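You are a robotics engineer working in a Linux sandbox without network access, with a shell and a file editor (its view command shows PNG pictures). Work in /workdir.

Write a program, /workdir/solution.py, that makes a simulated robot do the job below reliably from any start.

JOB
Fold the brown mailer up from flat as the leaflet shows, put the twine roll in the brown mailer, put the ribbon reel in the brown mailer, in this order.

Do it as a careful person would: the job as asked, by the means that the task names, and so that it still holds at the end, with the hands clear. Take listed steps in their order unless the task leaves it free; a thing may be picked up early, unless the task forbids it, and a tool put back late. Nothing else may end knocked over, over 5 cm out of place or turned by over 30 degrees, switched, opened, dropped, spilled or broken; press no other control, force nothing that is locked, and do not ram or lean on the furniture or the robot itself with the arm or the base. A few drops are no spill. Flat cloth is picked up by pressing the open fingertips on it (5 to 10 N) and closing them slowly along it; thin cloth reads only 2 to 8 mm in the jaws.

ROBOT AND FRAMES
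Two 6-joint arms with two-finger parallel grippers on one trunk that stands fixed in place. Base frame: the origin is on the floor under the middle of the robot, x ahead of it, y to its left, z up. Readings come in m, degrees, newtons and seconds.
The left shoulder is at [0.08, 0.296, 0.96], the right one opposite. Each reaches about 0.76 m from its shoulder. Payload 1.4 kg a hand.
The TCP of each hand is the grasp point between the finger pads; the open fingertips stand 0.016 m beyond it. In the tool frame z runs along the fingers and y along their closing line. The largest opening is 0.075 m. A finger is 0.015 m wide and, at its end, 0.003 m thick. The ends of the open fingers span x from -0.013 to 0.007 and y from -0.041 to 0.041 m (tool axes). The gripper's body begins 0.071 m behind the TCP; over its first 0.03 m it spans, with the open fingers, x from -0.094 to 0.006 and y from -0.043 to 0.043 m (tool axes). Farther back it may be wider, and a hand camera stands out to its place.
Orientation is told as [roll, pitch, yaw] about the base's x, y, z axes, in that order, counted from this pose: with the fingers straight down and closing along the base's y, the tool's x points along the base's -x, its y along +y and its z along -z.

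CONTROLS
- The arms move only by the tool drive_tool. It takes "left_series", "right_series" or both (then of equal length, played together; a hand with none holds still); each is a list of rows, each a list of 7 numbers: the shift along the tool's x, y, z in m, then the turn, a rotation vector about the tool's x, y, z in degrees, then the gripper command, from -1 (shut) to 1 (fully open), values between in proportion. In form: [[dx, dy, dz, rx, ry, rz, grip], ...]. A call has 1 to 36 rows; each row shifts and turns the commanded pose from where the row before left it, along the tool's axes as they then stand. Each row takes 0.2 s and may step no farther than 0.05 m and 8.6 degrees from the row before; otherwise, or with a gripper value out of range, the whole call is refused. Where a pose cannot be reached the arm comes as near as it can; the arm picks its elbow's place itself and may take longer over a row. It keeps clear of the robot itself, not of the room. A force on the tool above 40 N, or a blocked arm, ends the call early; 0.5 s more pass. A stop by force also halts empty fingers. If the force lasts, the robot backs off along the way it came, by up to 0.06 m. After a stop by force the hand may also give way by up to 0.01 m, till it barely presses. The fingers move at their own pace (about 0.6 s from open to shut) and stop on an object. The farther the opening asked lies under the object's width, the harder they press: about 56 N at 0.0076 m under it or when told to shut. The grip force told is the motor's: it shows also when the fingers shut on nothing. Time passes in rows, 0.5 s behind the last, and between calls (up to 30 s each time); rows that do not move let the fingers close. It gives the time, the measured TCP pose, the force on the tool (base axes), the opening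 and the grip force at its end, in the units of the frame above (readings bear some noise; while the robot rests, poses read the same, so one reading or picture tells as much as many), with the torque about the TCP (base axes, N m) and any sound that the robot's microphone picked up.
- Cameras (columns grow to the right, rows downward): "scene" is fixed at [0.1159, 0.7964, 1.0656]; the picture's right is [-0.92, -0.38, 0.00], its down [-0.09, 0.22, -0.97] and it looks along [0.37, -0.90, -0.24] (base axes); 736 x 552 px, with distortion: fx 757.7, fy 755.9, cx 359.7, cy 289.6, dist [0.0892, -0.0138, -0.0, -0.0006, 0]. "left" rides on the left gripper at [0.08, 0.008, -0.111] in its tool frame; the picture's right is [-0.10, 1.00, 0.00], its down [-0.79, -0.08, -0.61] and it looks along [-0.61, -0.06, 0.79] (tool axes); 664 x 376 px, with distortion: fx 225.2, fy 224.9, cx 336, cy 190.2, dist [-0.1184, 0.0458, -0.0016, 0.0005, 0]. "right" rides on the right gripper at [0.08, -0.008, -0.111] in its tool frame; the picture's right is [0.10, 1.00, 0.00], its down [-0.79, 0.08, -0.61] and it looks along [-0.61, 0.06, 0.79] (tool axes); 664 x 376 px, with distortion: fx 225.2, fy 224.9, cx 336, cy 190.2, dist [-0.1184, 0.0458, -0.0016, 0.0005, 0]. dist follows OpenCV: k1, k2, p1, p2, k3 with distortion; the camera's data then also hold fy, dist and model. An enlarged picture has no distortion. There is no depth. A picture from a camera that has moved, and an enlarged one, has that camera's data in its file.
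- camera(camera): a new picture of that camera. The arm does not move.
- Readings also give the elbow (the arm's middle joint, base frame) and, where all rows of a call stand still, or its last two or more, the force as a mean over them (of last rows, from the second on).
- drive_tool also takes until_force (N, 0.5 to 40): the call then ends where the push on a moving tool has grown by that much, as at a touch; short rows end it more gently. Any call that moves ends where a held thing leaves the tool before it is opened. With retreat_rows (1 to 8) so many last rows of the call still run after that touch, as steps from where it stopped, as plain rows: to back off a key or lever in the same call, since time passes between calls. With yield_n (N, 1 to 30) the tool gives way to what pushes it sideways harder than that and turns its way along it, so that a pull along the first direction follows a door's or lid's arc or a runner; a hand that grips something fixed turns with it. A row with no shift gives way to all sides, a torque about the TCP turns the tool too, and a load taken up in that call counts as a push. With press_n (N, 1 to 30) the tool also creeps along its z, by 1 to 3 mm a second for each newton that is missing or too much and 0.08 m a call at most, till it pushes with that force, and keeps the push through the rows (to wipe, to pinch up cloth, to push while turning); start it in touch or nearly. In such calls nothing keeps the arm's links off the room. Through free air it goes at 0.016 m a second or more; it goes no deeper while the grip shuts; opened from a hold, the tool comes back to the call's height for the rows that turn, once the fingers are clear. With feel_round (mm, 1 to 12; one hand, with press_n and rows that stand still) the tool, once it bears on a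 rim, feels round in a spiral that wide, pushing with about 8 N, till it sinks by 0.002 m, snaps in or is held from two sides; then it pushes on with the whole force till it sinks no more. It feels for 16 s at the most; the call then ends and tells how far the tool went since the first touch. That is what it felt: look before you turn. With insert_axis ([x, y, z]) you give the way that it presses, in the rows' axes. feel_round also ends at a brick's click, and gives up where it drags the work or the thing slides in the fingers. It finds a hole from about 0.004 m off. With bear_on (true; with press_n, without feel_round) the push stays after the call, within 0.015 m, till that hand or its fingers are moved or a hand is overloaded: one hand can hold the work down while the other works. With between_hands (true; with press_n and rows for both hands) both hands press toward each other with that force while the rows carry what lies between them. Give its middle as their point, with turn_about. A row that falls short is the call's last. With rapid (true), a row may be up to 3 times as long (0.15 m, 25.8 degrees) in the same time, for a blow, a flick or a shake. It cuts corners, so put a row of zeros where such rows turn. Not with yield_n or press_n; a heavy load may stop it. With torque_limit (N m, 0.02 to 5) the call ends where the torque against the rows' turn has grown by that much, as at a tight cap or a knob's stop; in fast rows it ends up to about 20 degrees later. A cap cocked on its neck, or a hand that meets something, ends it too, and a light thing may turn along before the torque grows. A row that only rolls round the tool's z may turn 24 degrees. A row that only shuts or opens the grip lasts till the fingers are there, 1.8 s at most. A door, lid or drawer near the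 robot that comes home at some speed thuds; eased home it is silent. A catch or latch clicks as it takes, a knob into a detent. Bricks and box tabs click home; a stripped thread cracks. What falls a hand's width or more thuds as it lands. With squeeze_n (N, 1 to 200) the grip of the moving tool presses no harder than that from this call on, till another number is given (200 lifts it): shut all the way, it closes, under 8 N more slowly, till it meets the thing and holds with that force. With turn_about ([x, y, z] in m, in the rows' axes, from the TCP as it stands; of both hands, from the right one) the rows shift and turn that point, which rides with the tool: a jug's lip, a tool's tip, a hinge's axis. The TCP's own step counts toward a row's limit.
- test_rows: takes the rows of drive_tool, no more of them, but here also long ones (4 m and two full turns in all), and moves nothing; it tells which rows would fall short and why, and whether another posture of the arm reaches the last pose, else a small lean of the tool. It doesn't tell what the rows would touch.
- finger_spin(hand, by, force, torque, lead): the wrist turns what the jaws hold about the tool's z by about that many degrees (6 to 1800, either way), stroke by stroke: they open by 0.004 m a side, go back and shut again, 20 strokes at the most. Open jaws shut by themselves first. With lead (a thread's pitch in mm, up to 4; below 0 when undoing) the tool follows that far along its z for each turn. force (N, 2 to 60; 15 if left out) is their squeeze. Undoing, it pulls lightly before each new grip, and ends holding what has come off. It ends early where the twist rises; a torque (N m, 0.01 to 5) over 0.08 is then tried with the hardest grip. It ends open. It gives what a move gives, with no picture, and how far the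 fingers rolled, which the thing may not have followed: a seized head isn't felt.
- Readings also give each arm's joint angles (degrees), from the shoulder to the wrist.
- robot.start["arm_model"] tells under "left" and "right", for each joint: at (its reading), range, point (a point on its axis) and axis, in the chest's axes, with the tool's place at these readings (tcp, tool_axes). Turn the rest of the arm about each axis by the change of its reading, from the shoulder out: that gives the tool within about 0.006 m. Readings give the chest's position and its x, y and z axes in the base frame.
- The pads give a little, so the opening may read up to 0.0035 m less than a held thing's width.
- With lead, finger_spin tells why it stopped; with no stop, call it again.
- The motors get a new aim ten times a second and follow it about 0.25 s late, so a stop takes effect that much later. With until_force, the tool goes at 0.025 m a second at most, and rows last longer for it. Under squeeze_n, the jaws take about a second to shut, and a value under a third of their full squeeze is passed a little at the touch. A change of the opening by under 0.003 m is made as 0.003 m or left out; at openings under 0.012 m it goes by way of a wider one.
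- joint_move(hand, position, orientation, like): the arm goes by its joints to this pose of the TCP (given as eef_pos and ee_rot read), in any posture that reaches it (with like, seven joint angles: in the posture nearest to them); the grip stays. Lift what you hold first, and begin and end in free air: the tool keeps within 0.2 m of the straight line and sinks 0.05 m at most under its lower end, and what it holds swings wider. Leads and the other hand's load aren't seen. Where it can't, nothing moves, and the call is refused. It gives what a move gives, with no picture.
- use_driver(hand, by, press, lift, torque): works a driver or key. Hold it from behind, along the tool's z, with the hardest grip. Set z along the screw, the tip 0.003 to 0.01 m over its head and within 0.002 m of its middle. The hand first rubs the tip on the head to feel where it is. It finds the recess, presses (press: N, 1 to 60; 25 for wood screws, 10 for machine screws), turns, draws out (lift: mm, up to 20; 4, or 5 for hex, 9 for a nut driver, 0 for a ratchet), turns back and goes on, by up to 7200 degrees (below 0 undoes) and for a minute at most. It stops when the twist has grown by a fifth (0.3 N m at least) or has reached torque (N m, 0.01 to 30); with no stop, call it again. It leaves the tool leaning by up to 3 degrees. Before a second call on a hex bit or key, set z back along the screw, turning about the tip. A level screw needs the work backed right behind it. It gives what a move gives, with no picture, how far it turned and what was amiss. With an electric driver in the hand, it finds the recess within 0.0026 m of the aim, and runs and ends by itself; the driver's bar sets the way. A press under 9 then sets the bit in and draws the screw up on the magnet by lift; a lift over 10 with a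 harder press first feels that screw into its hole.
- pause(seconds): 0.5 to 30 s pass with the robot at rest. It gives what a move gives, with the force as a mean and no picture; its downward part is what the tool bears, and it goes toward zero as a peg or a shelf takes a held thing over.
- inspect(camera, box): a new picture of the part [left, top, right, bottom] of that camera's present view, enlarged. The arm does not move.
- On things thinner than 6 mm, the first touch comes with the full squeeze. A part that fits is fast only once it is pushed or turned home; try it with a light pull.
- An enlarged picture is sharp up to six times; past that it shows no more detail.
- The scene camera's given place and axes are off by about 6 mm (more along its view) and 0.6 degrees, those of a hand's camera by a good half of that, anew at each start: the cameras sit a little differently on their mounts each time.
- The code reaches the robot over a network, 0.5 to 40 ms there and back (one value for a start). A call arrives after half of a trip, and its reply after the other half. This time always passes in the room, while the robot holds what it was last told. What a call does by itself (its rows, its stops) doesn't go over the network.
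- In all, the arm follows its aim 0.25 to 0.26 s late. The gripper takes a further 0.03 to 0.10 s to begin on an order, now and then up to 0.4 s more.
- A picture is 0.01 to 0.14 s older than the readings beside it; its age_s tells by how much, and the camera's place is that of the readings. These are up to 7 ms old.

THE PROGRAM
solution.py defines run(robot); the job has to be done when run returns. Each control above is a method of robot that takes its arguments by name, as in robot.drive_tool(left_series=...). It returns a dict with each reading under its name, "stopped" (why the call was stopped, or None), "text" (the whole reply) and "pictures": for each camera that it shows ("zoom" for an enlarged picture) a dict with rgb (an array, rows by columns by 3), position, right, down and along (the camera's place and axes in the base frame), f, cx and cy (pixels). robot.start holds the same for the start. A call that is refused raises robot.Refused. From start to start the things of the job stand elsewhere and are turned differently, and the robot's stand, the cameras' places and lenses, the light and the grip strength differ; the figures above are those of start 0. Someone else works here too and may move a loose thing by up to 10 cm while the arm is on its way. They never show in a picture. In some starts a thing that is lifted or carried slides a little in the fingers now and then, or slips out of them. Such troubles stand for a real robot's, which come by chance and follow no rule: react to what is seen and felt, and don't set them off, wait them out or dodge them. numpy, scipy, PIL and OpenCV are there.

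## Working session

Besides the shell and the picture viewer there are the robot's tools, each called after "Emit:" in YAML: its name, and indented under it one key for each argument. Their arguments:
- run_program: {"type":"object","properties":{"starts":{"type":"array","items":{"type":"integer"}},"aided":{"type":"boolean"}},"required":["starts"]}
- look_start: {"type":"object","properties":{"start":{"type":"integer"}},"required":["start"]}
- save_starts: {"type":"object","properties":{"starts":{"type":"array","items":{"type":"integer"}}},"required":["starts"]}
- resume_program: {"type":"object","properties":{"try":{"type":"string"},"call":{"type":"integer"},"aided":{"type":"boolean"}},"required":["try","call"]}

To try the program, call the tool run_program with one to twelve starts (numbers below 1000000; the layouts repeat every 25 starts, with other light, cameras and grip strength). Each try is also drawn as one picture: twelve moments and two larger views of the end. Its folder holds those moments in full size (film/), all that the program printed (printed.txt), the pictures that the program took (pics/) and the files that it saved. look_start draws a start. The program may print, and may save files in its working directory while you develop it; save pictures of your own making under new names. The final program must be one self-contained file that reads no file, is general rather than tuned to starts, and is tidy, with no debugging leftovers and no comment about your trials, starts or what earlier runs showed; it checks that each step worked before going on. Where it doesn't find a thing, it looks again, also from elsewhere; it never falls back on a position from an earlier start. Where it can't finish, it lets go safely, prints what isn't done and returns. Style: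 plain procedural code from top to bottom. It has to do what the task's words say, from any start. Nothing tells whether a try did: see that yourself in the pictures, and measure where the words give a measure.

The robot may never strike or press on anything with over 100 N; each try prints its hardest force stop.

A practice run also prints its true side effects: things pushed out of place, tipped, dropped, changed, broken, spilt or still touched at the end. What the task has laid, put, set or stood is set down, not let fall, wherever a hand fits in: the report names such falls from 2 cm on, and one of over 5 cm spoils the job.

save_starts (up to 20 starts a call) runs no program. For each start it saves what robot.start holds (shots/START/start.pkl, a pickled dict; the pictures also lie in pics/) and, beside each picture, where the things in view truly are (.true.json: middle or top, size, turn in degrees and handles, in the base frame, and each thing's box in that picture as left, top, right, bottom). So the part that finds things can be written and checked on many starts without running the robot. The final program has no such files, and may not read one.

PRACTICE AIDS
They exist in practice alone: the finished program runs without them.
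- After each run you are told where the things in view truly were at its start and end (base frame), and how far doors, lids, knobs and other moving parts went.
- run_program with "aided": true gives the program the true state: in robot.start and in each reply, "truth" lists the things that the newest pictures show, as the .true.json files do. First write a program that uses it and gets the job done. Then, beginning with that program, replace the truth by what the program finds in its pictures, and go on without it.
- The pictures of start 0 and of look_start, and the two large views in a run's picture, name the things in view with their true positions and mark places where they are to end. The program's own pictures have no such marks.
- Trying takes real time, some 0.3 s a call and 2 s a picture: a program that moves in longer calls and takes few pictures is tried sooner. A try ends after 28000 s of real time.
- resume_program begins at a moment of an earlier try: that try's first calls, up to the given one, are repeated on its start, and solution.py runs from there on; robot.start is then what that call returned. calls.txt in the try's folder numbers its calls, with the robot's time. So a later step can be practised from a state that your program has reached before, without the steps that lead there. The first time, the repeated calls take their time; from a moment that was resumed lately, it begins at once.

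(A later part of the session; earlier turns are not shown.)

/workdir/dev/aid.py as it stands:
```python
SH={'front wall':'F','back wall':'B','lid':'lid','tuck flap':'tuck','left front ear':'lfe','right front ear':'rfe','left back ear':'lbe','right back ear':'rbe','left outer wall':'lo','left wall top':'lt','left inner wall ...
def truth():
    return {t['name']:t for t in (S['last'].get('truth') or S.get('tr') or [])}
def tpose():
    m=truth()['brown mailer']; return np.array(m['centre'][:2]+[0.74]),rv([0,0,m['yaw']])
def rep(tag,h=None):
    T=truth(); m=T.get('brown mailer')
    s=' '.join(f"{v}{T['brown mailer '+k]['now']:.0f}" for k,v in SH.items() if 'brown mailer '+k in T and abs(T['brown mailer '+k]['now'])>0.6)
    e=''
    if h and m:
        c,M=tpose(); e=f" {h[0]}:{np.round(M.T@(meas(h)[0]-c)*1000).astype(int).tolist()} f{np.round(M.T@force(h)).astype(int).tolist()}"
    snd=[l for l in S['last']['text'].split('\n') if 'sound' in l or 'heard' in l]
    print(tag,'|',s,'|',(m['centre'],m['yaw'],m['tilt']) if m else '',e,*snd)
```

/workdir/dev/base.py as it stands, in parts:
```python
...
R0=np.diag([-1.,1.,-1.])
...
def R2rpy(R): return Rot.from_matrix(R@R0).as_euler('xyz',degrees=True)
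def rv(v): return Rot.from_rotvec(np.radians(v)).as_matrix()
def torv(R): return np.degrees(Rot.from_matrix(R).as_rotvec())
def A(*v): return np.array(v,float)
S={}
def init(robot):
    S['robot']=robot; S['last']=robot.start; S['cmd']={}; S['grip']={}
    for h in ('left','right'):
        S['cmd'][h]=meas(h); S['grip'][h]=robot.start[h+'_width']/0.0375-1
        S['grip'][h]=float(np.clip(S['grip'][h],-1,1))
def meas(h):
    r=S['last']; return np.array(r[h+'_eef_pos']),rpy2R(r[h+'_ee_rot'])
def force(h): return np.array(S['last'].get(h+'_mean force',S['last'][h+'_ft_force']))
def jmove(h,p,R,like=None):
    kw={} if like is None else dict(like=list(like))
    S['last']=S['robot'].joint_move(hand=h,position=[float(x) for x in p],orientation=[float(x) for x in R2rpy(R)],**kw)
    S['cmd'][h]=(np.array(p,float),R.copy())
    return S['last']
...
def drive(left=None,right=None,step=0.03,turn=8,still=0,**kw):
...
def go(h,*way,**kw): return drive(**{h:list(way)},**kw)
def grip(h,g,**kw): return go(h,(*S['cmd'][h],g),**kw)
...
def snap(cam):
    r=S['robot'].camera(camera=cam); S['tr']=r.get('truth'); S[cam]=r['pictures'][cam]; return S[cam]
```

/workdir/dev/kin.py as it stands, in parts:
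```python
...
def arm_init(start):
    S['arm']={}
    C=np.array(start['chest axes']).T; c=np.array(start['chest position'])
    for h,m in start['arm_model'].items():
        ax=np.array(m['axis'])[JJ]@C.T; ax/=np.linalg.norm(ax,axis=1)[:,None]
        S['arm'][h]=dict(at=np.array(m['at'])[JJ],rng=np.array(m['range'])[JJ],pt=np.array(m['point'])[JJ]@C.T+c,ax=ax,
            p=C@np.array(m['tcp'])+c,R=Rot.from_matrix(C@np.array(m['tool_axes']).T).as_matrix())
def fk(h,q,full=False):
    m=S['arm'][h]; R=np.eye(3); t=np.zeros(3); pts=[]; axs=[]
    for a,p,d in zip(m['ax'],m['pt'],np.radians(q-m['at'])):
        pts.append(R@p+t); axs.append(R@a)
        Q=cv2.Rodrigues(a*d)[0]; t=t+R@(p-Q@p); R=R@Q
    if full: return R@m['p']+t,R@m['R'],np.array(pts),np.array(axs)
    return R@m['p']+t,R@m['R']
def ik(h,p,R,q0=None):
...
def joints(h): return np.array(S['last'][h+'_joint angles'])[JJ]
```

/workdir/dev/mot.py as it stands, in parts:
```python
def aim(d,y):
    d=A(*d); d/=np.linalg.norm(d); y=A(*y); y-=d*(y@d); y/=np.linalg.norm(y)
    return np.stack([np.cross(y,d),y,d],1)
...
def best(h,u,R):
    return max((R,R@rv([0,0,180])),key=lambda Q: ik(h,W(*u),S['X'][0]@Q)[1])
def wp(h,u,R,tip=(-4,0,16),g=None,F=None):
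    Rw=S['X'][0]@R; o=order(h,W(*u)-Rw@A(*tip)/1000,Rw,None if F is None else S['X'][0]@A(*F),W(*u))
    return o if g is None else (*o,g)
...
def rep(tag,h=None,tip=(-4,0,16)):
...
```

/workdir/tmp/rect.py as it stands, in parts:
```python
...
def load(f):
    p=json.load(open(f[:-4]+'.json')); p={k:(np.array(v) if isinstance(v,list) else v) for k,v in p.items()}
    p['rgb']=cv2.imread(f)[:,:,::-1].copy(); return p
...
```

View /workdir/tmp/m1.png

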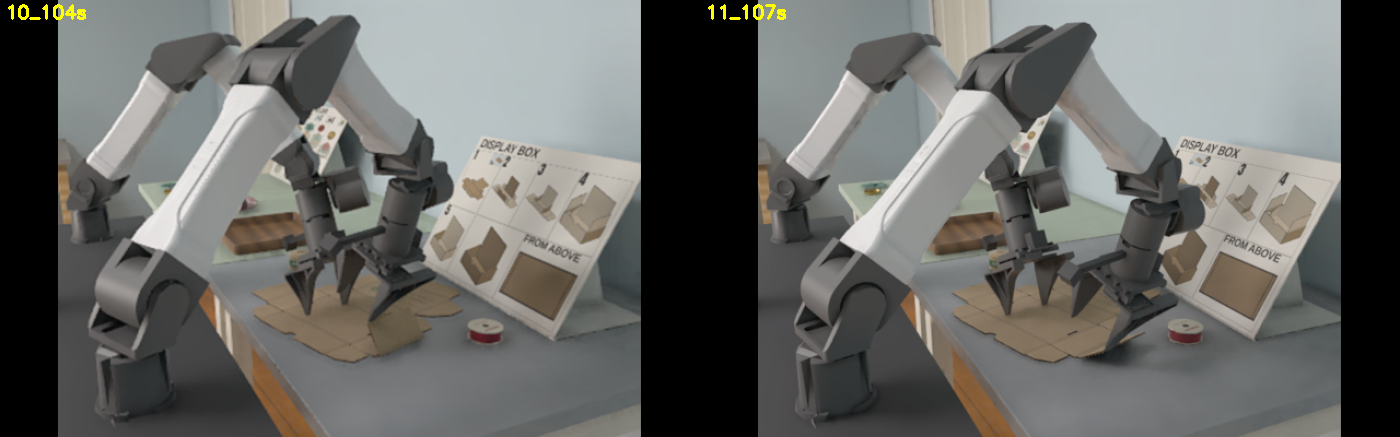

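```bash
cd /workdir; cat > dev/e8.py <<'E'
def run(robot):
    init(robot); arm_init(pickle.load(open('/workdir/shots/10/start.pkl','rb')) if 'arm_model' not in robot.start else robot.start)
    S['dq']={'left':A(0.42,0.41,-0.15,0.71,2.04,0.95),'right':A(-0.69,0.79,-0.7,2.3,0.89,1.49)}
    S['X']=(rv([0,0,-76]),A(.405,.015,.74))
    a=np.radians(20); RR=best('right',(200,-25,0),aim((-np.sin(a),0,-np.cos(a)),(1,0,0))); sg=np.sign(RR[0,1]); tip=(-4,sg*37.5,16); g=1;v=-22
    snap('right')
    def out(tag):
        for u,z in ((150,45),(170,38),(185,25),(195,12)):
            go('right',wp('right',(u,v,z),RR,tip),step=0.01,still=1); rep(f'  {tag} {u} {z}','right',tip)
    def arc():
        go('right',*[wp('right',(u,v,z),RR,tip) for u,z in ((185,25),(170,32),(150,35),(130,35))],step=0.006)
    rep('start','right',tip)
    out('a')
    for i in range(2):
        S['last']=robot.pause(seconds=15); rep('wait')
    arc()
    for u,z in ((115,32),(110,22),(110,14),(110,8)):
        go('right',wp('right',(u,v,z),RR,tip),step=0.004,still=1); rep(f'  in {u} {z}','right',tip)
    snap('right')
    for i in range(2):
        S['last']=robot.pause(seconds=15); rep('hold')
    go('right',wp('right',(115,v,32),RR,tip),step=0.01,still=1); rep(f'  up','right',tip)
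    go('right',wp('right',(130,v,80),RR,tip),step=0.02,still=1); rep(f'  free','right',tip)
    for t in (1,3,10,30,30):
        S['last']=robot.pause(seconds=t); rep(f'wait {t}')
    snap('right')
E
cat dev/base.py dev/kin.py dev/aid.py dev/mot.py dev/e8.py > solution.py
```

```text
(no output)
```

Emit:
resume_program:
  try: "014_start10"
  call: 38
  aided: true

```text
start 10: the program ran to its end; ended at 260 s after 23 calls; force stops 0; side effects: box is still touched; picture: runs/015_start10/film.png
truly, at the start (base frame, m): brown mailer middle [0.405, 0.015, 0.741], turned -76.0 degrees; twine roll middle [0.451, 0.285, 0.759], turned -15.0 degrees; brown mailer inside top [0.409, 0.016, 0.743], turned -76.0 degrees; ribbon reel middle [0.593, -0.148, 0.75], turned -171.0 degrees; wooden tray middle [0.465, 0.545, 0.754], turned -90.0 degrees; brown mailer left inner wall middle [0.364, 0.184, 0.741], turned to -0.0 degrees (shut 90.0, open 0.0); brown mailer right inner wall middle [0.446, -0.154, 0.741], turned to -0.0 degrees (shut 90.0, open 0.0); brown mailer left wall top middle [0.371, 0.156, 0.741], turned to -0.0 degrees (shut 90.0, open 0.0); brown mailer right wall top middle [0.439, -0.125, 0.741], turned to -0.0 degrees (shut 90.0, open 0.0); brown mailer right front ear middle [0.356, -0.107, 0.741], turned to -0.0 degrees (shut 90.0, open 0.0)
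truly, at the end (base frame, m): brown mailer middle [0.416, 0.017, 0.741], turned -74.0 degrees; twine roll middle [0.451, 0.285, 0.759], turned -15.0 degrees; brown mailer inside top [0.42, 0.019, 0.743], turned -74.0 degrees; ribbon reel middle [0.593, -0.148, 0.75], turned -171.0 degrees; brown mailer left outer wall middle [0.385, 0.128, 0.742], turned to 0.3 degrees (shut 90.0, open 0.0); brown mailer back wall middle [0.492, 0.039, 0.742], turned to 0.1 degrees (shut 90.0, open 0.0); brown mailer front wall middle [0.341, -0.004, 0.742], turned to 0.9 degrees (shut 90.0, open 0.0); brown mailer right inner wall middle [0.455, -0.121, 0.768], turned to 92.6 degrees (shut 90.0, open 0.0); brown mailer left back ear middle [0.461, 0.141, 0.742], turned to 0.1 degrees (shut 90.0, open 0.0); brown mailer left front ear middle [0.314, 0.1, 0.742], turned to -0.0 degrees (shut 90.0, open 0.0); brown mailer right outer wall middle [0.447, -0.093, 0.742], turned to 0.7 degrees (shut 90.0, open 0.0); brown mailer left wall top middle [0.377, 0.157, 0.742], turned to -0.0 degrees (shut 90.0, open 0.0); brown mailer right front ear middle [0.372, -0.106, 0.742], turned to -0.0 degrees (shut 90.0, open 0.0); brown mailer right wall top middle [0.455, -0.122, 0.743], turned to 7.1 degrees (shut 90.0, open 0.0); brown mailer left inner wall middle [0.369, 0.185, 0.742], turned to -0.0 degrees (shut 90.0, open 0.0); brown mailer right back ear middle [0.519, -0.065, 0.742], turned to 0.0 degrees (shut 90.0, open 0.0)
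truly, parts that move: brown mailer left inner wall turns from 90 (shut) to 0 (open) degrees: -0 at the start, -0 to -0 on the way, -0 at the end; brown mailer right inner wall turns from 90 (shut) to 0 (open) degrees: -0 at the start, -0 to 154.3 on the way, 92.6 at the end; brown mailer left wall top turns from 90 (shut) to 0 (open) degrees: -0 at the start, -0 to -0 on the way, -0 at the end; brown mailer right wall top turns from 90 (shut) to 0 (open) degrees: -0 at the start, -0.1 to 21.5 on the way, 7.1 at the end; brown mailer right front ear turns from 90 (shut) to 0 (open) degrees: -0 at the start, -0 to -0 on the way, -0 at the end; brown mailer left outer wall turns from 90 (shut) to 0 (open) degrees: -0 at the start, -0 to 0.4 on the way, 0.3 at the end; brown mailer back wall turns from 90 (shut) to 0 (open) degrees: -0 at the start, -0 to 0.2 on the way, 0.1 at the end; brown mailer front wall turns from 90 (shut) to 0 (open) degrees: 0 at the start, 0 to 2.5 on the way, 0.9 at the end
start | F1 ro1 rt17 ri108 | M[0, 10, 0] y2 t0  r:[117.7, -24.9, 45.8] f[1, 0, 3]
  a 150 45 | F1 rt10 ri107 | M[0, 10, 0] y2 t0  r:[130.8, -23.1, 46.9] f[-2, 0, 4]
  a 170 38 | F1 rt3 ri100 | M[0, 10, 0] y2 t0  r:[143.7, -22.6, 49.0] f[-2, 1, 8]
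  a 185 25 | F1 ri44 | M[0, 10, 0] y2 t0  r:[186.3, -21.9, 34.0] f[3, -1, 6]
  a 195 12 | F1 ri13 | M[0, 10, 0] y2 t0  r:[199.8, -21.6, 9.1] f[3, -1, 2]
wait | F1 ri12 | M[0, 10, 0] y2 t0 
wait | F1 ri12 | M[0, 10, 0] y2 t0 
  in 115 32 | F1 rt17 ri127 | M[0, 10, 0] y2 t0  r:[108.9, -22.8, 32.2] f[1, 4, 3]
  in 110 22 | F1 rt16 ri140 | M[0, 10, 0] y2 t0  r:[105.3, -20.2, 22.3] f[0, 0, 2]
  in 110 14 | F1 rt15 ri150 | M[0, 10, 0] y2 t0  r:[103.8, -19.9, 14.7] f[1, 0, 3]
  in 110 8 | F1 rt17 ri154 | M[0, 10, 0] y2 t0  r:[102.5, -19.7, 10.3] f[2, 0, 3]
hold | F1 rt18 ri154 | M[0, 10, 0] y2 t0 
hold | F1 rt18 ri154 | M[0, 10, 0] y2 t0 
  up | F1 rt12 ri143 | M[0, 10, 0] y2 t0  r:[106.8, -19.9, 23.3] f[0, 0, -1]
  free | F1 ro1 rt7 ri93 | M[0, 10, 0] y2 t0  r:[124.2, -20.7, 68.4] f[0, -1, -1]
wait 1 | F1 ro1 rt7 ri93 | M[0, 10, 0] y2 t0 
wait 3 | F1 ro1 rt7 ri93 | M[1, 11, 0] y2 t0 
wait 10 | F1 ro1 rt7 ri93 | M[1, 11, 0] y2 t0 
wait 30 | F1 ro1 rt7 ri93 | M[1, 11, 0] y2 t0 
wait 30 | F1 ro1 rt7 ri93 | M[1, 11, 0] y2 t0
```

```bash
cd /workdir
python3 - <<'E'
import json,glob
for s in range(25):
    T={}
    for f in glob.glob(f'/workdir/shots/{s}/pics/*.true.json'):
        for t in json.load(open(f))['things']: T[t['name']]=t
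    o=[(n,t.get('centre')[:2]) for n,t in T.items() if not n.startswith('brown mailer ') ]
    print(s,T.get('brown mailer',{}).get('yaw'),o)
    if s==0:
        for n,t in T.items():
            if 'shut_open' in t: print('   ',n,t['shut_open'])
E
```

```text
0 169.0 [('brown mailer', [0.504, 0.139]), ('twine roll', [0.394, 0.313]), ('ribbon reel', [0.471, -0.162])]
    brown mailer right inner wall [90.0, 0.0]
    brown mailer right wall top [90.0, 0.0]
    brown mailer right front ear [90.0, 0.0]
    brown mailer right outer wall [90.0, 0.0]
    brown mailer right back ear [90.0, 0.0]
    brown mailer front wall [90.0, 0.0]
    brown mailer right lid wing [90.0, 0.0]
    brown mailer back wall [90.0, 0.0]
    brown mailer lid [90.0, 0.0]
    brown mailer left front ear [90.0, 0.0]
    brown mailer left outer wall [90.0, 0.0]
    brown mailer left back ear [90.0, 0.0]
1 -104.0 [('brown mailer', [0.451, -0.003]), ('twine roll', [0.454, 0.301]), ('ribbon reel', [0.453, -0.247]), ('wooden tray', [0.465, 0.595])]
2 -18.0 [('brown mailer', [0.472, -0.096]), ('twine roll', [0.355, 0.209]), ('ribbon reel', [0.337, -0.369])]
3 -95.0 [('brown mailer', [0.489, -0.023]), ('twine roll', [0.485, 0.248]), ('ribbon reel', [0.378, -0.278]), ('wooden tray', [0.515, 0.495])]
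4 -81.0 [('brown mailer', [0.484, 0.028]), ('twine roll', [0.654, 0.236]), ('ribbon reel', [0.539, -0.25])]
5 -137.0 [('brown mailer', [0.379, -0.084]), ('twine roll', [0.454, 0.185]), ('ribbon reel', [0.385, -0.376]), ('wooden tray', [0.415, 0.445])]
6 -55.0 [('brown mailer', [0.438, -0.144]), ('twine roll', [0.459, 0.229]), ('ribbon reel', [0.491, -0.386]), ('wooden tray', [0.515, 0.445])]
7 -99.0 [('brown mailer', [0.471, -0.063]), ('twine roll', [0.587, 0.18]), ('ribbon reel', [0.513, -0.317]), ('wooden tray', [0.565, 0.495])]
8 32.0 [('brown mailer', [0.399, -0.01]), ('twine roll', [0.41, 0.329]), ('ribbon reel', [0.377, -0.287])]
9 -8.0 [('brown mailer', [0.409, 0.026]), ('twine roll', [0.496, 0.342]), ('ribbon reel', [0.649, -0.199])]
10 -76.0 [('brown mailer', [0.405, 0.015]), ('twine roll', [0.451, 0.285]), ('ribbon reel', [0.593, -0.148]), ('wooden tray', [0.465, 0.545])]
11 -109.0 [('brown mailer', [0.358, -0.084]), ('twine roll', [0.346, 0.263]), ('ribbon reel', [0.344, -0.329])]
12 52.0 [('brown mailer', [0.514, 0.12]), ('twine roll', [0.568, 0.309]), ('ribbon reel', [0.563, -0.144]), ('wooden tray', [0.515, 0.595])]
13 -22.0 [('brown mailer', [0.419, 0.014]), ('twine roll', [0.48, 0.331]), ('ribbon reel', [0.32, -0.25]), ('wooden tray', [0.465, 0.595])]
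14 -106.0 [('brown mailer', [0.449, 0.096]), ('twine roll', [0.406, 0.307]), ('ribbon reel', [0.534, -0.111]), ('wooden tray', [0.515, 0.595])]
15 -114.0 [('brown mailer', [0.435, -0.091]), ('twine roll', [0.579, 0.197]), ('ribbon reel', [0.467, -0.339])]
16 29.0 [('brown mailer', [0.416, 0.137]), ('twine roll', [0.385, 0.407]), ('ribbon reel', [0.467, -0.243]), ('wooden tray', [0.465, 0.595])]
17 -3.0 [('brown mailer', [0.495, 0.081]), ('twine roll', [0.437, 0.431]), ('ribbon reel', [0.555, -0.203])]
18 157.0 [('brown mailer', [0.485, 0.187]), ('twine roll', [0.509, 0.413]), ('ribbon reel', [0.504, -0.104]), ('wooden tray', [0.465, 0.645])]
19 49.0 [('brown mailer', [0.387, 0.114]), ('twine roll', [0.401, 0.378]), ('ribbon reel', [0.398, -0.122]), ('wooden tray', [0.465, 0.595])]
20 -126.0 [('brown mailer', [0.365, -0.041]), ('twine roll', [0.376, 0.21]), ('ribbon reel', [0.37, -0.292])]
21 114.0 [('brown mailer', [0.521, -0.139]), ('twine roll', [0.442, 0.263]), ('ribbon reel', [0.344, -0.349])]
22 -93.0 [('brown mailer', [0.383, -0.053]), ('twine roll', [0.455, 0.226]), ('ribbon reel', [0.495, -0.304]), ('wooden tray', [0.465, 0.495])]
23 13.0 [('brown mailer', [0.423, -0.119]), ('twine roll', [0.405, 0.261]), ('ribbon reel', [0.296, -0.317])]
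24 -169.0 [('brown mailer', [0.401, 0.101]), ('twine roll', [0.308, 0.347]), ('ribbon reel', [0.501, -0.224])]
```

```bash
cd /workdir; cat > dev/mot.py <<'E'
KJ=A(80,80,80,10,10,10)
LOG=[]
def ori(az=0,lean=0,tilt=0): return rv([0,0,az])@rv([tilt,0,0])@rv([0,-lean,0])@R0
def shift(h,q,pose,sign):
    p0,Q0=fk(h,q); p1,Q1=fk(h,q+sign*S['dq'][h])
    return pose[0]+p1-p0,Q1@Q0.T@pose[1]
def here(h): return shift(h,joints(h),meas(h),1)
def order(h,p,R,F=None,pt=None):
    q,m=ik(h,p,R)
    if m<1: print('  !! reach',h,np.round(q),round(m))
    dq=-S['dq'][h]
    P,Q,pts,axs=fk(h,q,True)
    if F is not None: dq=dq+np.degrees(np.cross(axs,pt-pts)@F/KJ)
    p1,Q1=fk(h,q+dq)
    return p+p1-P,Q1@Q.T@R
def W(*u): return S['X'][1]+S['X'][0]@A(*u)/1000
def U(p): return S['X'][0].T@(p-S['X'][1])*1000
def wp(h,u,R,tip=(-4,0,16),w=None,F=None):
    Rw=S['X'][0]@R; o=order(h,W(*u)-Rw@A(*tip)/1000,Rw,None if F is None else S['X'][0]@A(*F),W(*u))
    return o if w is None else (*o,w/37.5-1)
def at(h,tip=(-4,0,16)):
    p,R=here(h); return U(p+R@A(*tip)/1000)
def logq(h):
    q=joints(h); qc=ik(h,*S['cmd'][h],q)[0]; qm=ik(h,*meas(h),q)[0]
    LOG.append((h,qc,qm,force(h)))
def retruth():
    c,M=tpose(); S['X']=(M,c)
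def rep(tag,h=None,tip=(-4,0,16)):
    T=truth(); m=T.get('brown mailer')
    s=' '.join(f"{v}{T['brown mailer '+k]['now']:.0f}" for k,v in SH.items() if 'brown mailer '+k in T and abs(T['brown mailer '+k]['now'])>1.4)
    e=''
    if h: e=f" {h[0]}:{np.round(at(h,tip)).astype(int).tolist()} f{np.round(S['X'][0].T@force(h)).astype(int).tolist()}".replace(', ',',')
    snd=[l for l in S['last']['text'].split('\n') if 'sound' in l or 'heard' in l or 'short' in l]
    ms=''
    if m:
        d=np.round(U(A(*m['centre']))-[0,0,1.5]).astype(int); dy=(m['yaw']-torv(S['X'][0])[2]+180)%360-180
        if np.abs(d).max()>1 or abs(dy)>1 or m['tilt']: ms=f"M{d.tolist()} y{dy:.0f} t{m['tilt']}".replace(', ',',')
    print(tag,'|',s,'|',ms,e,*snd)
def begin(robot,s):
    init(robot); arm_init(pickle.load(open(f'/workdir/shots/{s}/start.pkl','rb')) if 'arm_model' not in robot.start else robot.start)
    S['dq']={10:{'left':A(0.42,0.41,-0.15,0.71,2.04,0.95),'right':A(-0.69,0.79,-0.7,2.3,0.89,1.49)},
             22:{'left':A(-0.03,-0.58,1.76,-2.99,-1.13,1.37),'right':A(-0.83,0.29,0.34,0.46,-0.28,4.6)}}[s]
E
cat > dev/e9.py <<'E'
def run(robot):
    begin(robot,22)
    S['X']=(rv([0,0,0]),A(.383,-.053,.74))
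    h='right'
    jmove(h,*wp(h,(0,0,120),ori(0))); snap(h); rep('start')
    go(h,wp(h,(0,0,10),ori(0)),still=1)
    go(h,wp(h,(0,0,3),ori(0),F=(0,0,-8)),step=.004,still=1); rep('press',h); print(R2rpy(here(h)[1]))
    for az in range(15,106,15):
        go(h,wp(h,(az/90*20,-az/90*15,3),ori(az),F=(0,0,-8)),turn=4,still=1); rep(f'az{az}',h); print('   ',np.round(R2rpy(here(h)[1]),1))
    go(h,wp(h,(20,-15,100),ori(105)),still=1); rep('up',h)
E
cat dev/base.py dev/kin.py dev/aid.py dev/mot.py dev/e9.py > solution.py
```

```text
(no output)
```

Emit:
run_program:
  starts: [22]
  aided: true

```text
start 22: the program ran to its end; ended at 18 s after 12 calls; force stops 0; side effects: none; picture: runs/016_start22/film.png
truly, at the start (base frame, m): brown mailer middle [0.383, -0.053, 0.741], turned -93.0 degrees; twine roll middle [0.455, 0.226, 0.759], turned -44.0 degrees; brown mailer inside top [0.387, -0.053, 0.743], turned -93.0 degrees; ribbon reel middle [0.495, -0.304, 0.75], turned -11.0 degrees; wooden tray middle [0.465, 0.495, 0.754], turned -90.0 degrees; brown mailer right inner wall middle [0.373, -0.227, 0.741], turned to -0.0 degrees (shut 90.0, open 0.0); brown mailer right wall top middle [0.375, -0.198, 0.741], turned to -0.0 degrees (shut 90.0, open 0.0); brown mailer left inner wall middle [0.392, 0.121, 0.741], turned to -0.0 degrees (shut 90.0, open 0.0); brown mailer right outer wall middle [0.376, -0.168, 0.741], turned to -0.0 degrees (shut 90.0, open 0.0); brown mailer right front ear middle [0.3, -0.156, 0.741], turned to -0.0 degrees (shut 90.0, open 0.0)
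truly, at the end (base frame, m): brown mailer middle [0.398, -0.05, 0.742], turned -91.0 degrees; twine roll middle [0.455, 0.226, 0.759], turned -44.0 degrees; brown mailer inside top [0.402, -0.05, 0.743], turned -91.0 degrees; ribbon reel middle [0.495, -0.304, 0.75], turned -11.0 degrees; brown mailer back wall middle [0.476, -0.052, 0.742], turned to 0.0 degrees (shut 90.0, open 0.0); brown mailer right outer wall middle [0.395, -0.165, 0.742], turned to 0.0 degrees (shut 90.0, open 0.0); brown mailer front wall middle [0.32, -0.048, 0.742], turned to 0.1 degrees (shut 90.0, open 0.0); brown mailer right back ear middle [0.472, -0.159, 0.742], turned to 0.0 degrees (shut 90.0, open 0.0); brown mailer right front ear middle [0.319, -0.155, 0.742], turned to 0.0 degrees (shut 90.0, open 0.0); brown mailer right wall top middle [0.394, -0.195, 0.742], turned to -0.0 degrees (shut 90.0, open 0.0); brown mailer left outer wall middle [0.401, 0.065, 0.742], turned to 0.1 degrees (shut 90.0, open 0.0); brown mailer lid middle [0.552, -0.054, 0.742], turned to -0.0 degrees (shut 90.0, open 0.0); brown mailer left back ear middle [0.477, 0.055, 0.742], turned to 0.0 degrees (shut 90.0, open 0.0); brown mailer right inner wall middle [0.394, -0.224, 0.742], turned to -0.0 degrees (shut 90.0, open 0.0); brown mailer left front ear middle [0.324, 0.059, 0.742], turned to 0.0 degrees (shut 90.0, open 0.0); brown mailer right lid wing middle [0.551, -0.15, 0.742], turned to 0.0 degrees (shut 90.0, open 0.0)
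truly, parts that move: brown mailer right inner wall turns from 90 (shut) to 0 (open) degrees: -0 at the start, -0 to -0 on the way, -0 at the end; brown mailer right wall top turns from 90 (shut) to 0 (open) degrees: -0 at the start, -0 to -0 on the way, -0 at the end; brown mailer left inner wall turns from 90 (shut) to 0 (open) degrees: -0 at the start, -0 to -0 on the way, -0 at the end; brown mailer right outer wall turns from 90 (shut) to 0 (open) degrees: -0 at the start, -0 to 0.1 on the way, 0 at the end; brown mailer right front ear turns from 90 (shut) to 0 (open) degrees: -0 at the start, -0 to -0 on the way, 0 at the end; brown mailer front wall turns from 90 (shut) to 0 (open) degrees: 0 at the start, 0 to 0.1 on the way, 0.1 at the end; brown mailer back wall turns from 90 (shut) to 0 (open) degrees: -0 at the start, -0 to -0 on the way, 0 at the end; brown mailer left outer wall turns from 90 (shut) to 0 (open) degrees: -0 at the start, -0 to 0.2 on the way, 0.1 at the end
start |  | M[0,0,0] y-93 t0 
press |  | M[0,0,0] y-93 t0  r:[-2,-1,1] f[1,1,6]
[-0.42687848  0.3556655  -0.12890318]
az15 |  | M[0,0,0] y-93 t0  r:[-6,-4,1] f[-2,-1,6]
    [ 0.2  1.7 14.3]
az30 |  | M[1,-1,0] y-93 t0  r:[-12,-9,1] f[-3,0,7]
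    [ 0.6  3.6 28.9]
az45 |  | M[4,-1,0] y-92 t0  r:[-14,-16,2] f[-2,1,7]
    [ 1.5  4.9 43.7]
az60 |  | M[7,-1,0] y-92 t0  r:[-14,-23,2] f[-3,0,8]
    [ 2.9  5.6 59. ]
az75 |  | M[11,0,0] y-92 t0  r:[-12,-30,4] f[-2,0,8]
    [ 4.6  5.6 73.4]
az90 |  | M[12,1,0] y-91 t0  r:[-10,-38,4] f[-2,-1,10]
    [ 5.9  5.5 88.2]
az105 |  | M[13,2,0] y-91 t0  r:[-7,-45,5] f[-2,-2,11]
    [  7.3   4.4 103.3]
up |  | M[15,3,1] y-91 t0  r:[23,-18,95] f[1,1,-1]
```

```bash
cd /workdir; cat > dev/e9.py <<'E'
def drag(c0,c1,a0,a1,r=85,N=5,mu=0.45):
    Rs={'right':ori(45,20),'left':ori(-45,20)}; sg={'right':-1,'left':1}
    def pt(h,s):
        a=np.radians(a0+(a1-a0)*s); c=c0+(c1-c0)*s
        return A(*(c+sg[h]*r*A(-np.sin(a),np.cos(a))),3)
    tip=(1,0,16)
    for h in Rs: jmove(h,*wp(h,pt(h,0)+[0,0,100],Rs[h],tip))
    snap('right')
    drive(**{h:[wp(h,pt(h,0)+[0,0,10],Rs[h],tip,0)] for h in Rs},still=2)
    drive(**{h:[wp(h,pt(h,0),Rs[h],tip,F=(0,0,-N))] for h in Rs},step=.004,still=1); rep('press','right',tip); rep('     ','left',tip)
    n=int(max(abs(a1-a0)/4,np.linalg.norm(c1-c0)/6))+1
    def way(h,s,k=1):
        d=pt(h,s+.01)-pt(h,s); d/=np.linalg.norm(d)
        return wp(h,pt(h,s),Rs[h],tip,F=d*mu*N*k+[0,0,-N])
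    ss=np.arange(n+1)/n
    for part in np.array_split(ss,3):
        drive(**{h:[way(h,s) for s in part] for h in Rs},step=.05); rep('drag','right',tip); rep('     ','left',tip); print(pt('right',part[-1]).round(),pt('left',part[-1]).round())
    drive(**{h:[way(h,1,0),wp(h,pt(h,1)+[0,0,10],Rs[h],tip),wp(h,pt(h,1)+[0,0,80],Rs[h],tip)] for h in Rs},step=.02); rep('up')
def run(robot):
    begin(robot,22)
    S['X']=(rv([0,0,0]),A(.383,-.053,.74))
    drag(A(0,0),A(20,-10),-46,47)
E
cat dev/base.py dev/kin.py dev/aid.py dev/mot.py dev/e9.py > solution.py
```

```text
(no output)
```

Emit:
run_program:
  starts: [22]
  aided: true

```text
start 22: the program ran to its end; ended at 16 s after 9 calls; force stops 0; side effects: none; picture: runs/017_start22/film.png
truly, at the start (base frame, m): brown mailer middle [0.383, -0.053, 0.741], turned -93.0 degrees; twine roll middle [0.455, 0.226, 0.759], turned -44.0 degrees; brown mailer inside top [0.387, -0.053, 0.743], turned -93.0 degrees; ribbon reel middle [0.495, -0.304, 0.75], turned -11.0 degrees; wooden tray middle [0.465, 0.495, 0.754], turned -90.0 degrees; brown mailer right inner wall middle [0.373, -0.227, 0.741], turned to -0.0 degrees (shut 90.0, open 0.0); brown mailer right wall top middle [0.375, -0.198, 0.741], turned to -0.0 degrees (shut 90.0, open 0.0); brown mailer left inner wall middle [0.392, 0.121, 0.741], turned to -0.0 degrees (shut 90.0, open 0.0); brown mailer right outer wall middle [0.376, -0.168, 0.741], turned to -0.0 degrees (shut 90.0, open 0.0); brown mailer right front ear middle [0.3, -0.156, 0.741], turned to -0.0 degrees (shut 90.0, open 0.0)
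truly, at the end (base frame, m): brown mailer middle [0.396, -0.056, 0.741], turned -50.0 degrees; twine roll middle [0.455, 0.226, 0.759], turned -44.0 degrees; brown mailer inside top [0.399, -0.054, 0.743], turned -50.0 degrees; ribbon reel middle [0.495, -0.304, 0.75], turned -11.0 degrees; brown mailer right outer wall middle [0.469, -0.145, 0.742], turned to 0.0 degrees (shut 90.0, open 0.0); brown mailer left outer wall middle [0.322, 0.032, 0.742], turned to 0.0 degrees (shut 90.0, open 0.0); brown mailer right wall top middle [0.488, -0.168, 0.742], turned to 0.1 degrees (shut 90.0, open 0.0); brown mailer left wall top middle [0.303, 0.055, 0.742], turned to -0.0 degrees (shut 90.0, open 0.0); brown mailer right back ear middle [0.523, -0.09, 0.742], turned to 0.1 degrees (shut 90.0, open 0.0); brown mailer left front ear middle [0.268, -0.023, 0.742], turned to 0.1 degrees (shut 90.0, open 0.0); brown mailer right inner wall middle [0.507, -0.19, 0.742], turned to 0.0 degrees (shut 90.0, open 0.0); brown mailer right front ear middle [0.405, -0.188, 0.742], turned to 0.1 degrees (shut 90.0, open 0.0); brown mailer left back ear middle [0.386, 0.075, 0.742], turned to 0.1 degrees (shut 90.0, open 0.0); brown mailer left inner wall middle [0.285, 0.078, 0.742], turned to -0.0 degrees (shut 90.0, open 0.0); brown mailer front wall middle [0.336, -0.106, 0.742], turned to 0.1 degrees (shut 90.0, open 0.0); brown mailer back wall middle [0.456, -0.006, 0.741], turned to 0.0 degrees (shut 90.0, open 0.0)
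truly, parts that move: brown mailer right inner wall turns from 90 (shut) to 0 (open) degrees: -0 at the start, -0 to -0 on the way, 0 at the end; brown mailer right wall top turns from 90 (shut) to 0 (open) degrees: -0 at the start, -0 to 0.1 on the way, 0.1 at the end; brown mailer left inner wall turns from 90 (shut) to 0 (open) degrees: -0 at the start, -0 to -0 on the way, -0 at the end; brown mailer right outer wall turns from 90 (shut) to 0 (open) degrees: -0 at the start, -0 to -0 on the way, 0 at the end; brown mailer right front ear turns from 90 (shut) to 0 (open) degrees: -0 at the start, -0 to 0.1 on the way, 0.1 at the end; brown mailer front wall turns from 90 (shut) to 0 (open) degrees: 0 at the start, 0 to 0.1 on the way, 0.1 at the end; brown mailer right back ear turns from 90 (shut) to 0 (open) degrees: 0 at the start, 0 to 0.1 on the way, 0.1 at the end; brown mailer back wall turns from 90 (shut) to 0 (open) degrees: -0 at the start, -0 to -0 on the way, 0 at the end
press |  | M[0,0,0] y-93 t0  r:[-68,-63,3] f[-1,-1,7]
      |  | M[0,0,0] y-93 t0  l:[55,63,1] f[1,0,5]
drag |  | M[7,2,0] y-82 t0  r:[-16,-86,3] f[-3,0,4]
      |  | M[7,2,0] y-82 t0  l:[31,78,1] f[5,-1,3]
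[-15. -85.   3.] [29. 79.  3.]
drag |  | M[7,1,0] y-68 t0  r:[30,-89,2] f[-6,-2,6]
      |  | M[7,1,0] y-68 t0  l:[-5,76,2] f[8,-4,1]
[ 37. -88.   3.] [-10.  75.   3.]
drag |  | M[13,-3,0] y-51 t0  r:[78,-69,2] f[-4,-2,4]
      |  | M[13,-3,0] y-51 t0  l:[-43,49,1] f[-1,4,5]
[ 82. -68.   3.] [-42.  48.   3.]
up |  | M[13,-3,0] y-50 t0
```

```bash
cd /workdir; cat > dev/e10.py <<'E'
def run(robot):
    begin(robot,22); snap('right'); S['X']=(rv([0,0,-50]),A(.396,-.056,.74))
    u=26; RL=ori(-90,30); tl=(1,0,16)
    RR=ori(0,0,20); w=40; tip=(-4,-w/2,16)
    jmove('right',*wp('right',(u,-130,90),RR,tip))
    jmove('left',*wp('left',(u,35,80),RL,tl)); snap('right')
    go('left',wp('left',(u,35,10),RL,tl,0),still=1)
    go('left',wp('left',(u,35,3),RL,tl,F=(0,0,-2)),step=.004,still=1)
    go('left',wp('left',(u,35,3),RL,tl,F=(0,0,-25)),step=.004,still=1); rep('Lpress','left',tl)
    h='right'
    go(h,wp(h,(u,-112,40),RR,tip,w),wp(h,(u,-112,6),RR,tip))
    go(h,wp(h,(u,-112,0),RR,tip,F=(0,0,-2)),step=.003,still=1); rep(f'down',h,tip)
    go(h,wp(h,(u,-104,0),RR,tip,F=(0,3,-2)),step=.003,still=1); rep(f'touch',h,tip)
    go(h,wp(h,(u,-104,1),RR,tip,F=(0,10,-1.5)),step=.003,still=1); rep(f'push',h,tip)
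    for a,N,T in ((2,10,1.5),(5,10,2),(10,10,2),(15,10,2),(20,10,2),(30,9,2),(45,7,2),(60,5,2),(75,3,2),(90,2,2)):
        c,s=np.cos(np.radians(a)),np.sin(np.radians(a))
        go(h,wp(h,(u,-51.5-52.5*c,1.5+52.5*s),RR,tip,F=(0,N*c+T*s,-N*s+T*c)),step=0.002); rep(f'  a{a}',h,tip)
    snap(h)
E
cat dev/base.py dev/kin.py dev/aid.py dev/mot.py dev/e10.py > solution.py
```

```text
(no output)
```

Emit:
resume_program:
  try: "017_start22"
  call: 9
  aided: true

```text
start 22: the program crashed; ended at 18 s after 3 calls; force stops 0; side effects: none; picture: runs/018_start22/film.png
truly, at the start (base frame, m): brown mailer middle [0.383, -0.053, 0.741], turned -93.0 degrees; twine roll middle [0.455, 0.226, 0.759], turned -44.0 degrees; brown mailer inside top [0.387, -0.053, 0.743], turned -93.0 degrees; ribbon reel middle [0.495, -0.304, 0.75], turned -11.0 degrees; wooden tray middle [0.465, 0.495, 0.754], turned -90.0 degrees; brown mailer right inner wall middle [0.373, -0.227, 0.741], turned to -0.0 degrees (shut 90.0, open 0.0); brown mailer right wall top middle [0.375, -0.198, 0.741], turned to -0.0 degrees (shut 90.0, open 0.0); brown mailer left inner wall middle [0.392, 0.121, 0.741], turned to -0.0 degrees (shut 90.0, open 0.0); brown mailer right outer wall middle [0.376, -0.168, 0.741], turned to -0.0 degrees (shut 90.0, open 0.0); brown mailer right front ear middle [0.3, -0.156, 0.741], turned to -0.0 degrees (shut 90.0, open 0.0)
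truly, at the end (base frame, m): brown mailer middle [0.396, -0.056, 0.741], turned -50.0 degrees; twine roll middle [0.455, 0.226, 0.759], turned -44.0 degrees; brown mailer inside top [0.399, -0.054, 0.743], turned -50.0 degrees; ribbon reel middle [0.495, -0.304, 0.75], turned -11.0 degrees; brown mailer left outer wall middle [0.322, 0.032, 0.742], turned to 0.0 degrees (shut 90.0, open 0.0); brown mailer left wall top middle [0.303, 0.055, 0.742], turned to -0.0 degrees (shut 90.0, open 0.0); brown mailer left front ear middle [0.268, -0.023, 0.742], turned to 0.1 degrees (shut 90.0, open 0.0); brown mailer front wall middle [0.336, -0.106, 0.742], turned to 0.1 degrees (shut 90.0, open 0.0); brown mailer left back ear middle [0.386, 0.075, 0.742], turned to 0.1 degrees (shut 90.0, open 0.0); brown mailer left inner wall middle [0.285, 0.078, 0.742], turned to -0.0 degrees (shut 90.0, open 0.0); brown mailer right front ear middle [0.405, -0.188, 0.742], turned to 0.1 degrees (shut 90.0, open 0.0); brown mailer back wall middle [0.456, -0.006, 0.741], turned to 0.0 degrees (shut 90.0, open 0.0); brown mailer right outer wall middle [0.469, -0.145, 0.742], turned to 0.0 degrees (shut 90.0, open 0.0); brown mailer left lid wing middle [0.454, 0.117, 0.742], turned to 0.0 degrees (shut 90.0, open 0.0); brown mailer right wall top middle [0.488, -0.168, 0.742], turned to 0.1 degrees (shut 90.0, open 0.0); brown mailer lid middle [0.514, 0.043, 0.742], turned to 0.0 degrees (shut 90.0, open 0.0)
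truly, parts that move: brown mailer right inner wall turns from 90 (shut) to 0 (open) degrees: -0 at the start, -0 to -0 on the way, 0 at the end; brown mailer right wall top turns from 90 (shut) to 0 (open) degrees: -0 at the start, -0 to 0.1 on the way, 0.1 at the end; brown mailer left inner wall turns from 90 (shut) to 0 (open) degrees: -0 at the start, -0 to -0 on the way, -0 at the end; brown mailer right outer wall turns from 90 (shut) to 0 (open) degrees: -0 at the start, -0 to -0 on the way, 0 at the end; brown mailer right front ear turns from 90 (shut) to 0 (open) degrees: -0 at the start, -0 to 0.1 on the way, 0.1 at the end; brown mailer front wall turns from 90 (shut) to 0 (open) degrees: 0 at the start, 0 to 0.1 on the way, 0.1 at the end; brown mailer right back ear turns from 90 (shut) to 0 (open) degrees: 0 at the start, 0 to 0.1 on the way, 0.1 at the end; brown mailer back wall turns from 90 (shut) to 0 (open) degrees: -0 at the start, -0 to -0 on the way, 0 at the end
  !! reach left [  37.   82.    4.  100.   61. -104.] -99
Traceback (most recent call last):
  File "solution.py", line 156, in run
    jmove('left',*wp('left',(u,35,80),RL,tl)); snap('right')
    ~~~~~^^^^^^^^^^^^^^^^^^^^^^^^^^^^^^^^^^^^
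  File "solution.py", line 20, in jmove
    S['last']=S['robot'].joint_move(hand=h,position=[float(x) for x in p],orientation=[float(x) for x in R2rpy(R)],**kw)
              ~~~~~~~~~~~~~~~~~~~~~^^^^^^^^^^^^^^^^^^^^^^^^^^^^^^^^^^^^^^^^^^^^^^^^^^^^^^^^^^^^^^^^^^^^^^^^^^^^^^^^^^^^^
Refused: it found no way there; nothing moved
```

```bash
cd /workdir; sed -i "s/RL=ori(-90,30)/RL=ori(-10,20,-8)/" dev/e10.py; cat dev/base.py dev/kin.py dev/aid.py dev/mot.py dev/e10.py > solution.py
```

```text
(no output)
```

Emit:
resume_program:
  try: "017_start22"
  call: 9
  aided: true

```text
start 22: the program ran to its end; ended at 64 s after 23 calls; force stops 0; side effects: none; picture: runs/019_start22/film.png
truly, at the start (base frame, m): brown mailer middle [0.383, -0.053, 0.741], turned -93.0 degrees; twine roll middle [0.455, 0.226, 0.759], turned -44.0 degrees; brown mailer inside top [0.387, -0.053, 0.743], turned -93.0 degrees; ribbon reel middle [0.495, -0.304, 0.75], turned -11.0 degrees; wooden tray middle [0.465, 0.495, 0.754], turned -90.0 degrees; brown mailer right inner wall middle [0.373, -0.227, 0.741], turned to -0.0 degrees (shut 90.0, open 0.0); brown mailer right wall top middle [0.375, -0.198, 0.741], turned to -0.0 degrees (shut 90.0, open 0.0); brown mailer left inner wall middle [0.392, 0.121, 0.741], turned to -0.0 degrees (shut 90.0, open 0.0); brown mailer right outer wall middle [0.376, -0.168, 0.741], turned to -0.0 degrees (shut 90.0, open 0.0); brown mailer right front ear middle [0.3, -0.156, 0.741], turned to -0.0 degrees (shut 90.0, open 0.0)
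truly, at the end (base frame, m): brown mailer middle [0.399, -0.055, 0.741], turned -50.0 degrees; twine roll middle [0.455, 0.226, 0.759], turned -44.0 degrees; brown mailer inside top [0.402, -0.052, 0.743], turned -50.0 degrees; ribbon reel middle [0.495, -0.304, 0.75], turned -11.0 degrees; brown mailer back wall middle [0.458, -0.004, 0.742], turned to 0.0 degrees (shut 90.0, open 0.0); brown mailer right back ear middle [0.526, -0.087, 0.742], turned to 0.1 degrees (shut 90.0, open 0.0); brown mailer front wall middle [0.339, -0.105, 0.742], turned to 1.1 degrees (shut 90.0, open 0.0); brown mailer right outer wall middle [0.473, -0.143, 0.742], turned to 0.0 degrees (shut 90.0, open 0.0); brown mailer lid middle [0.517, 0.045, 0.742], turned to -0.0 degrees (shut 90.0, open 0.0); brown mailer right front ear middle [0.41, -0.186, 0.742], turned to 0.1 degrees (shut 90.0, open 0.0); brown mailer left back ear middle [0.388, 0.076, 0.742], turned to 0.1 degrees (shut 90.0, open 0.0); brown mailer right wall top middle [0.492, -0.166, 0.742], turned to 0.1 degrees (shut 90.0, open 0.0); brown mailer left outer wall middle [0.324, 0.033, 0.742], turned to 0.0 degrees (shut 90.0, open 0.0); brown mailer right lid wing middle [0.579, -0.028, 0.742], turned to 0.0 degrees (shut 90.0, open 0.0); brown mailer right inner wall middle [0.511, -0.188, 0.742], turned to 0.0 degrees (shut 90.0, open 0.0); brown mailer left wall top middle [0.305, 0.056, 0.742], turned to -0.0 degrees (shut 90.0, open 0.0)
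truly, parts that move: brown mailer right inner wall turns from 90 (shut) to 0 (open) degrees: -0 at the start, -0 to -0 on the way, 0 at the end; brown mailer right wall top turns from 90 (shut) to 0 (open) degrees: -0 at the start, -0 to 0.1 on the way, 0.1 at the end; brown mailer left inner wall turns from 90 (shut) to 0 (open) degrees: -0 at the start, -0 to -0 on the way, -0 at the end; brown mailer right outer wall turns from 90 (shut) to 0 (open) degrees: -0 at the start, -0 to -0 on the way, 0 at the end; brown mailer right front ear turns from 90 (shut) to 0 (open) degrees: -0 at the start, -0 to 0.1 on the way, 0.1 at the end; brown mailer left outer wall turns from 90 (shut) to 0 (open) degrees: 0 at the start, 0 to 0 on the way, 0 at the end; brown mailer left wall top turns from 90 (shut) to 0 (open) degrees: -0 at the start, -0 to -0 on the way, -0 at the end; brown mailer right back ear turns from 90 (shut) to 0 (open) degrees: 0.1 at the start, 0.1 to 0.1 on the way, 0.1 at the end
Lpress |  |   l:[18,33,-2] f[-1,-1,24]
down |  |   r:[25,-116,-1] f[1,2,0]
touch |  |   r:[28,-106,0] f[0,-5,2]
push |  |   r:[29,-104,1] f[2,-10,1]
  a2 |  |   r:[29,-103,2] f[2,-10,-3]
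STOP stopped in row 2 (right hand): the arm was blocked (hand on something 
  a5 |  |   r:[28,-115,0] f[1,-1,0]
  a10 |  | M[1,3,0] y0 t0  r:[43,-19,58] f[0,-2,0]
  a15 |  | M[1,3,0] y0 t0  r:[43,-20,59] f[0,1,-2]
  a20 |  | M[1,3,0] y0 t0  r:[43,-21,62] f[1,0,-2]
  a30 |  | M[1,3,0] y0 t0  r:[42,-26,63] f[0,1,0]
  a45 |  | M[1,3,0] y0 t0  r:[38,-40,59] f[1,2,-2]
  a60 |  | M[1,3,0] y0 t0  r:[34,-46,59] f[0,-5,-1]
  a75 |  | M[1,3,0] y0 t0  r:[32,-41,63] f[1,-3,0]
  a90 |  | M[1,3,0] y0 t0  r:[31,-33,63] f[0,-3,1]
```

```bash
cd /workdir; sed -i 's/print(.STOP.,r\[.stopped.\]\[:70\])/print("STOP",r["stopped"][:300])/' dev/base.py; cat > tmp/t5.py <<'E'
exec(''.join(open(f'/workdir/dev/{n}.py').read() for n in ('base','kin','aid','mot')))
class Rb: pass
r=Rb(); r.start=pickle.load(open('/workdir/shots/22/start.pkl','rb')); begin(r,22)
S['X']=(rv([0,0,-50]),A(.396,-.056,.74))
u=26;RR=ori(0,0,20); w=40; tip=(-4,-w/2,16);h='right'
for F,z in (((0,10,-1.5),1),((0,10,1.2),3.3),((0,10.1,1.1),6),((0,0,-25),0),((0,0,-1),0),((1,0,0),0),((0,1,0),0)):
    p0,Q0=wp(h,(u,-104,1),RR,tip); p1,Q1=wp(h,(u,-104,z),RR,tip,F=F)
    print(F,(S['X'][0].T@(p1-p0)*1000).round(1),np.linalg.norm(p1-p0).round(4),torv(Q1@Q0.T).round(1),(ik(h,p1,Q1)[0]-ik(h,p0,Q0)[0]).round(1))
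E
python3 tmp/t5.py; cat runs/019_start22/calls.txt | tail -16
```

```text
(0, 10, -1.5) [14.8 71.6 43.7] 0.0852 [  8.7 -14.6  -0.4] [  0.4  -1.2  -2.9 -12.9  -2.1   2. ]
(0, 10, 1.2) [14.6 77.9 54.1] 0.096 [ 10.1 -15.8  -0.2] [  0.4  -2.2  -3.3 -13.2  -2.8   2.2]
(0, 10.1, 1.1) [14.6 78.1 57.1] 0.0978 [ 10.1 -15.9  -0.2] [  0.4  -2.8  -3.4 -12.6  -2.8   2.3]
(0, 0, -25) [ -5.  -79.5 -44.2] 0.0911 [-12.6  12.1   0.4] [ 0.   5.4  3.3  7.1  7.1 -2. ]
(0, 0, -1) [-0.1 -3.  -3.2] 0.0044 [-0.5  0.5 -0. ] [ 0.   0.4  0.2  0.   0.3 -0.1]
(1, 0, 0) [ 5.   1.9 -0.7] 0.0054 [-0.7 -1.  -0.5] [-0.2  0.2 -0.1 -0.7  1.  -0.1]
(0, 1, 0) [1.7 8.  2.8] 0.0087 [ 0.9 -1.5 -0.1] [ 0.   0.1 -0.3 -1.6 -0.2  0.2]
17 29.8 s drive_tool
18 31.3 s drive_tool
19 34.4 s drive_tool
20 39.7 s drive_tool
21 41.7 s drive_tool
22 43.1 s drive_tool
23 50.8 s drive_tool
24 54.9 s drive_tool
25 55.9 s drive_tool
26 56.8 s drive_tool
27 58.3 s drive_tool
28 60.2 s drive_tool
29 61.4 s drive_tool
30 62.5 s drive_tool
31 64.0 s drive_tool
32 64.0 s camera
```

```bash
cd /workdir; cat > dev/e11.py <<'E'
def tilt_of(h):
    R=S['X'][0].T@here(h)[1]; return np.degrees(np.arcsin(R[2,1]))
def run(robot):
    begin(robot,22); snap('right'); S['X']=(rv([0,0,-50]),A(.396,-.056,.74))
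    u=30; h='right'; N=25
    RR=ori(0,0,2.3); tip=(-4,15,16); v0=-108+37.5+15
    jmove(h,*wp(h,(u,v0,90),RR,tip)); snap(h)
    go(h,wp(h,(u,v0,10),RR,tip,75),still=1); rep('above',h,tip); print(tilt_of(h))
    go(h,wp(h,(u,v0,2.1),RR,tip,F=(0,0,-3)),step=.004,still=1); rep('touch',h,tip); print(tilt_of(h),S['last']['right_torque'])
    go(h,wp(h,(u,v0,2.1),RR,tip,F=(0,0,-N)),step=.008,still=1); rep('press',h,tip); print(tilt_of(h),S['last']['right_torque'])
    grip(h,-1,squeeze_n=12,still=3); w=S['last']['right_width']*1000; rep(f'squeeze {w:.1f}',h,tip); print(tilt_of(h),S['last']['right_torque'])
    a=A(-104+w,3)
    for th in (3,8,15,25,35,45):
        b=A(-51.5-52.5*np.cos(np.radians(th)),1.5+52.5*np.sin(np.radians(th))); d=a-b
        t=np.degrees(np.arctan2(d[1],d[0])); tp=(-4,np.linalg.norm(d)/2+1.5,16)
        go(h,wp(h,(u,a[0]+1.5,3),ori(0,0,t),tp,F=(0,0,-N)),step=.008,turn=2,still=1); rep(f"th{th} t{t:.1f} {tilt_of(h):.1f} w{S['last']['right_width']*1000:.1f}/{np.linalg.norm(d):.1f}",h,tp)
    snap(h)
E
cat dev/base.py dev/kin.py dev/aid.py dev/mot.py dev/e11.py > solution.py
```

```text
(no output)
```

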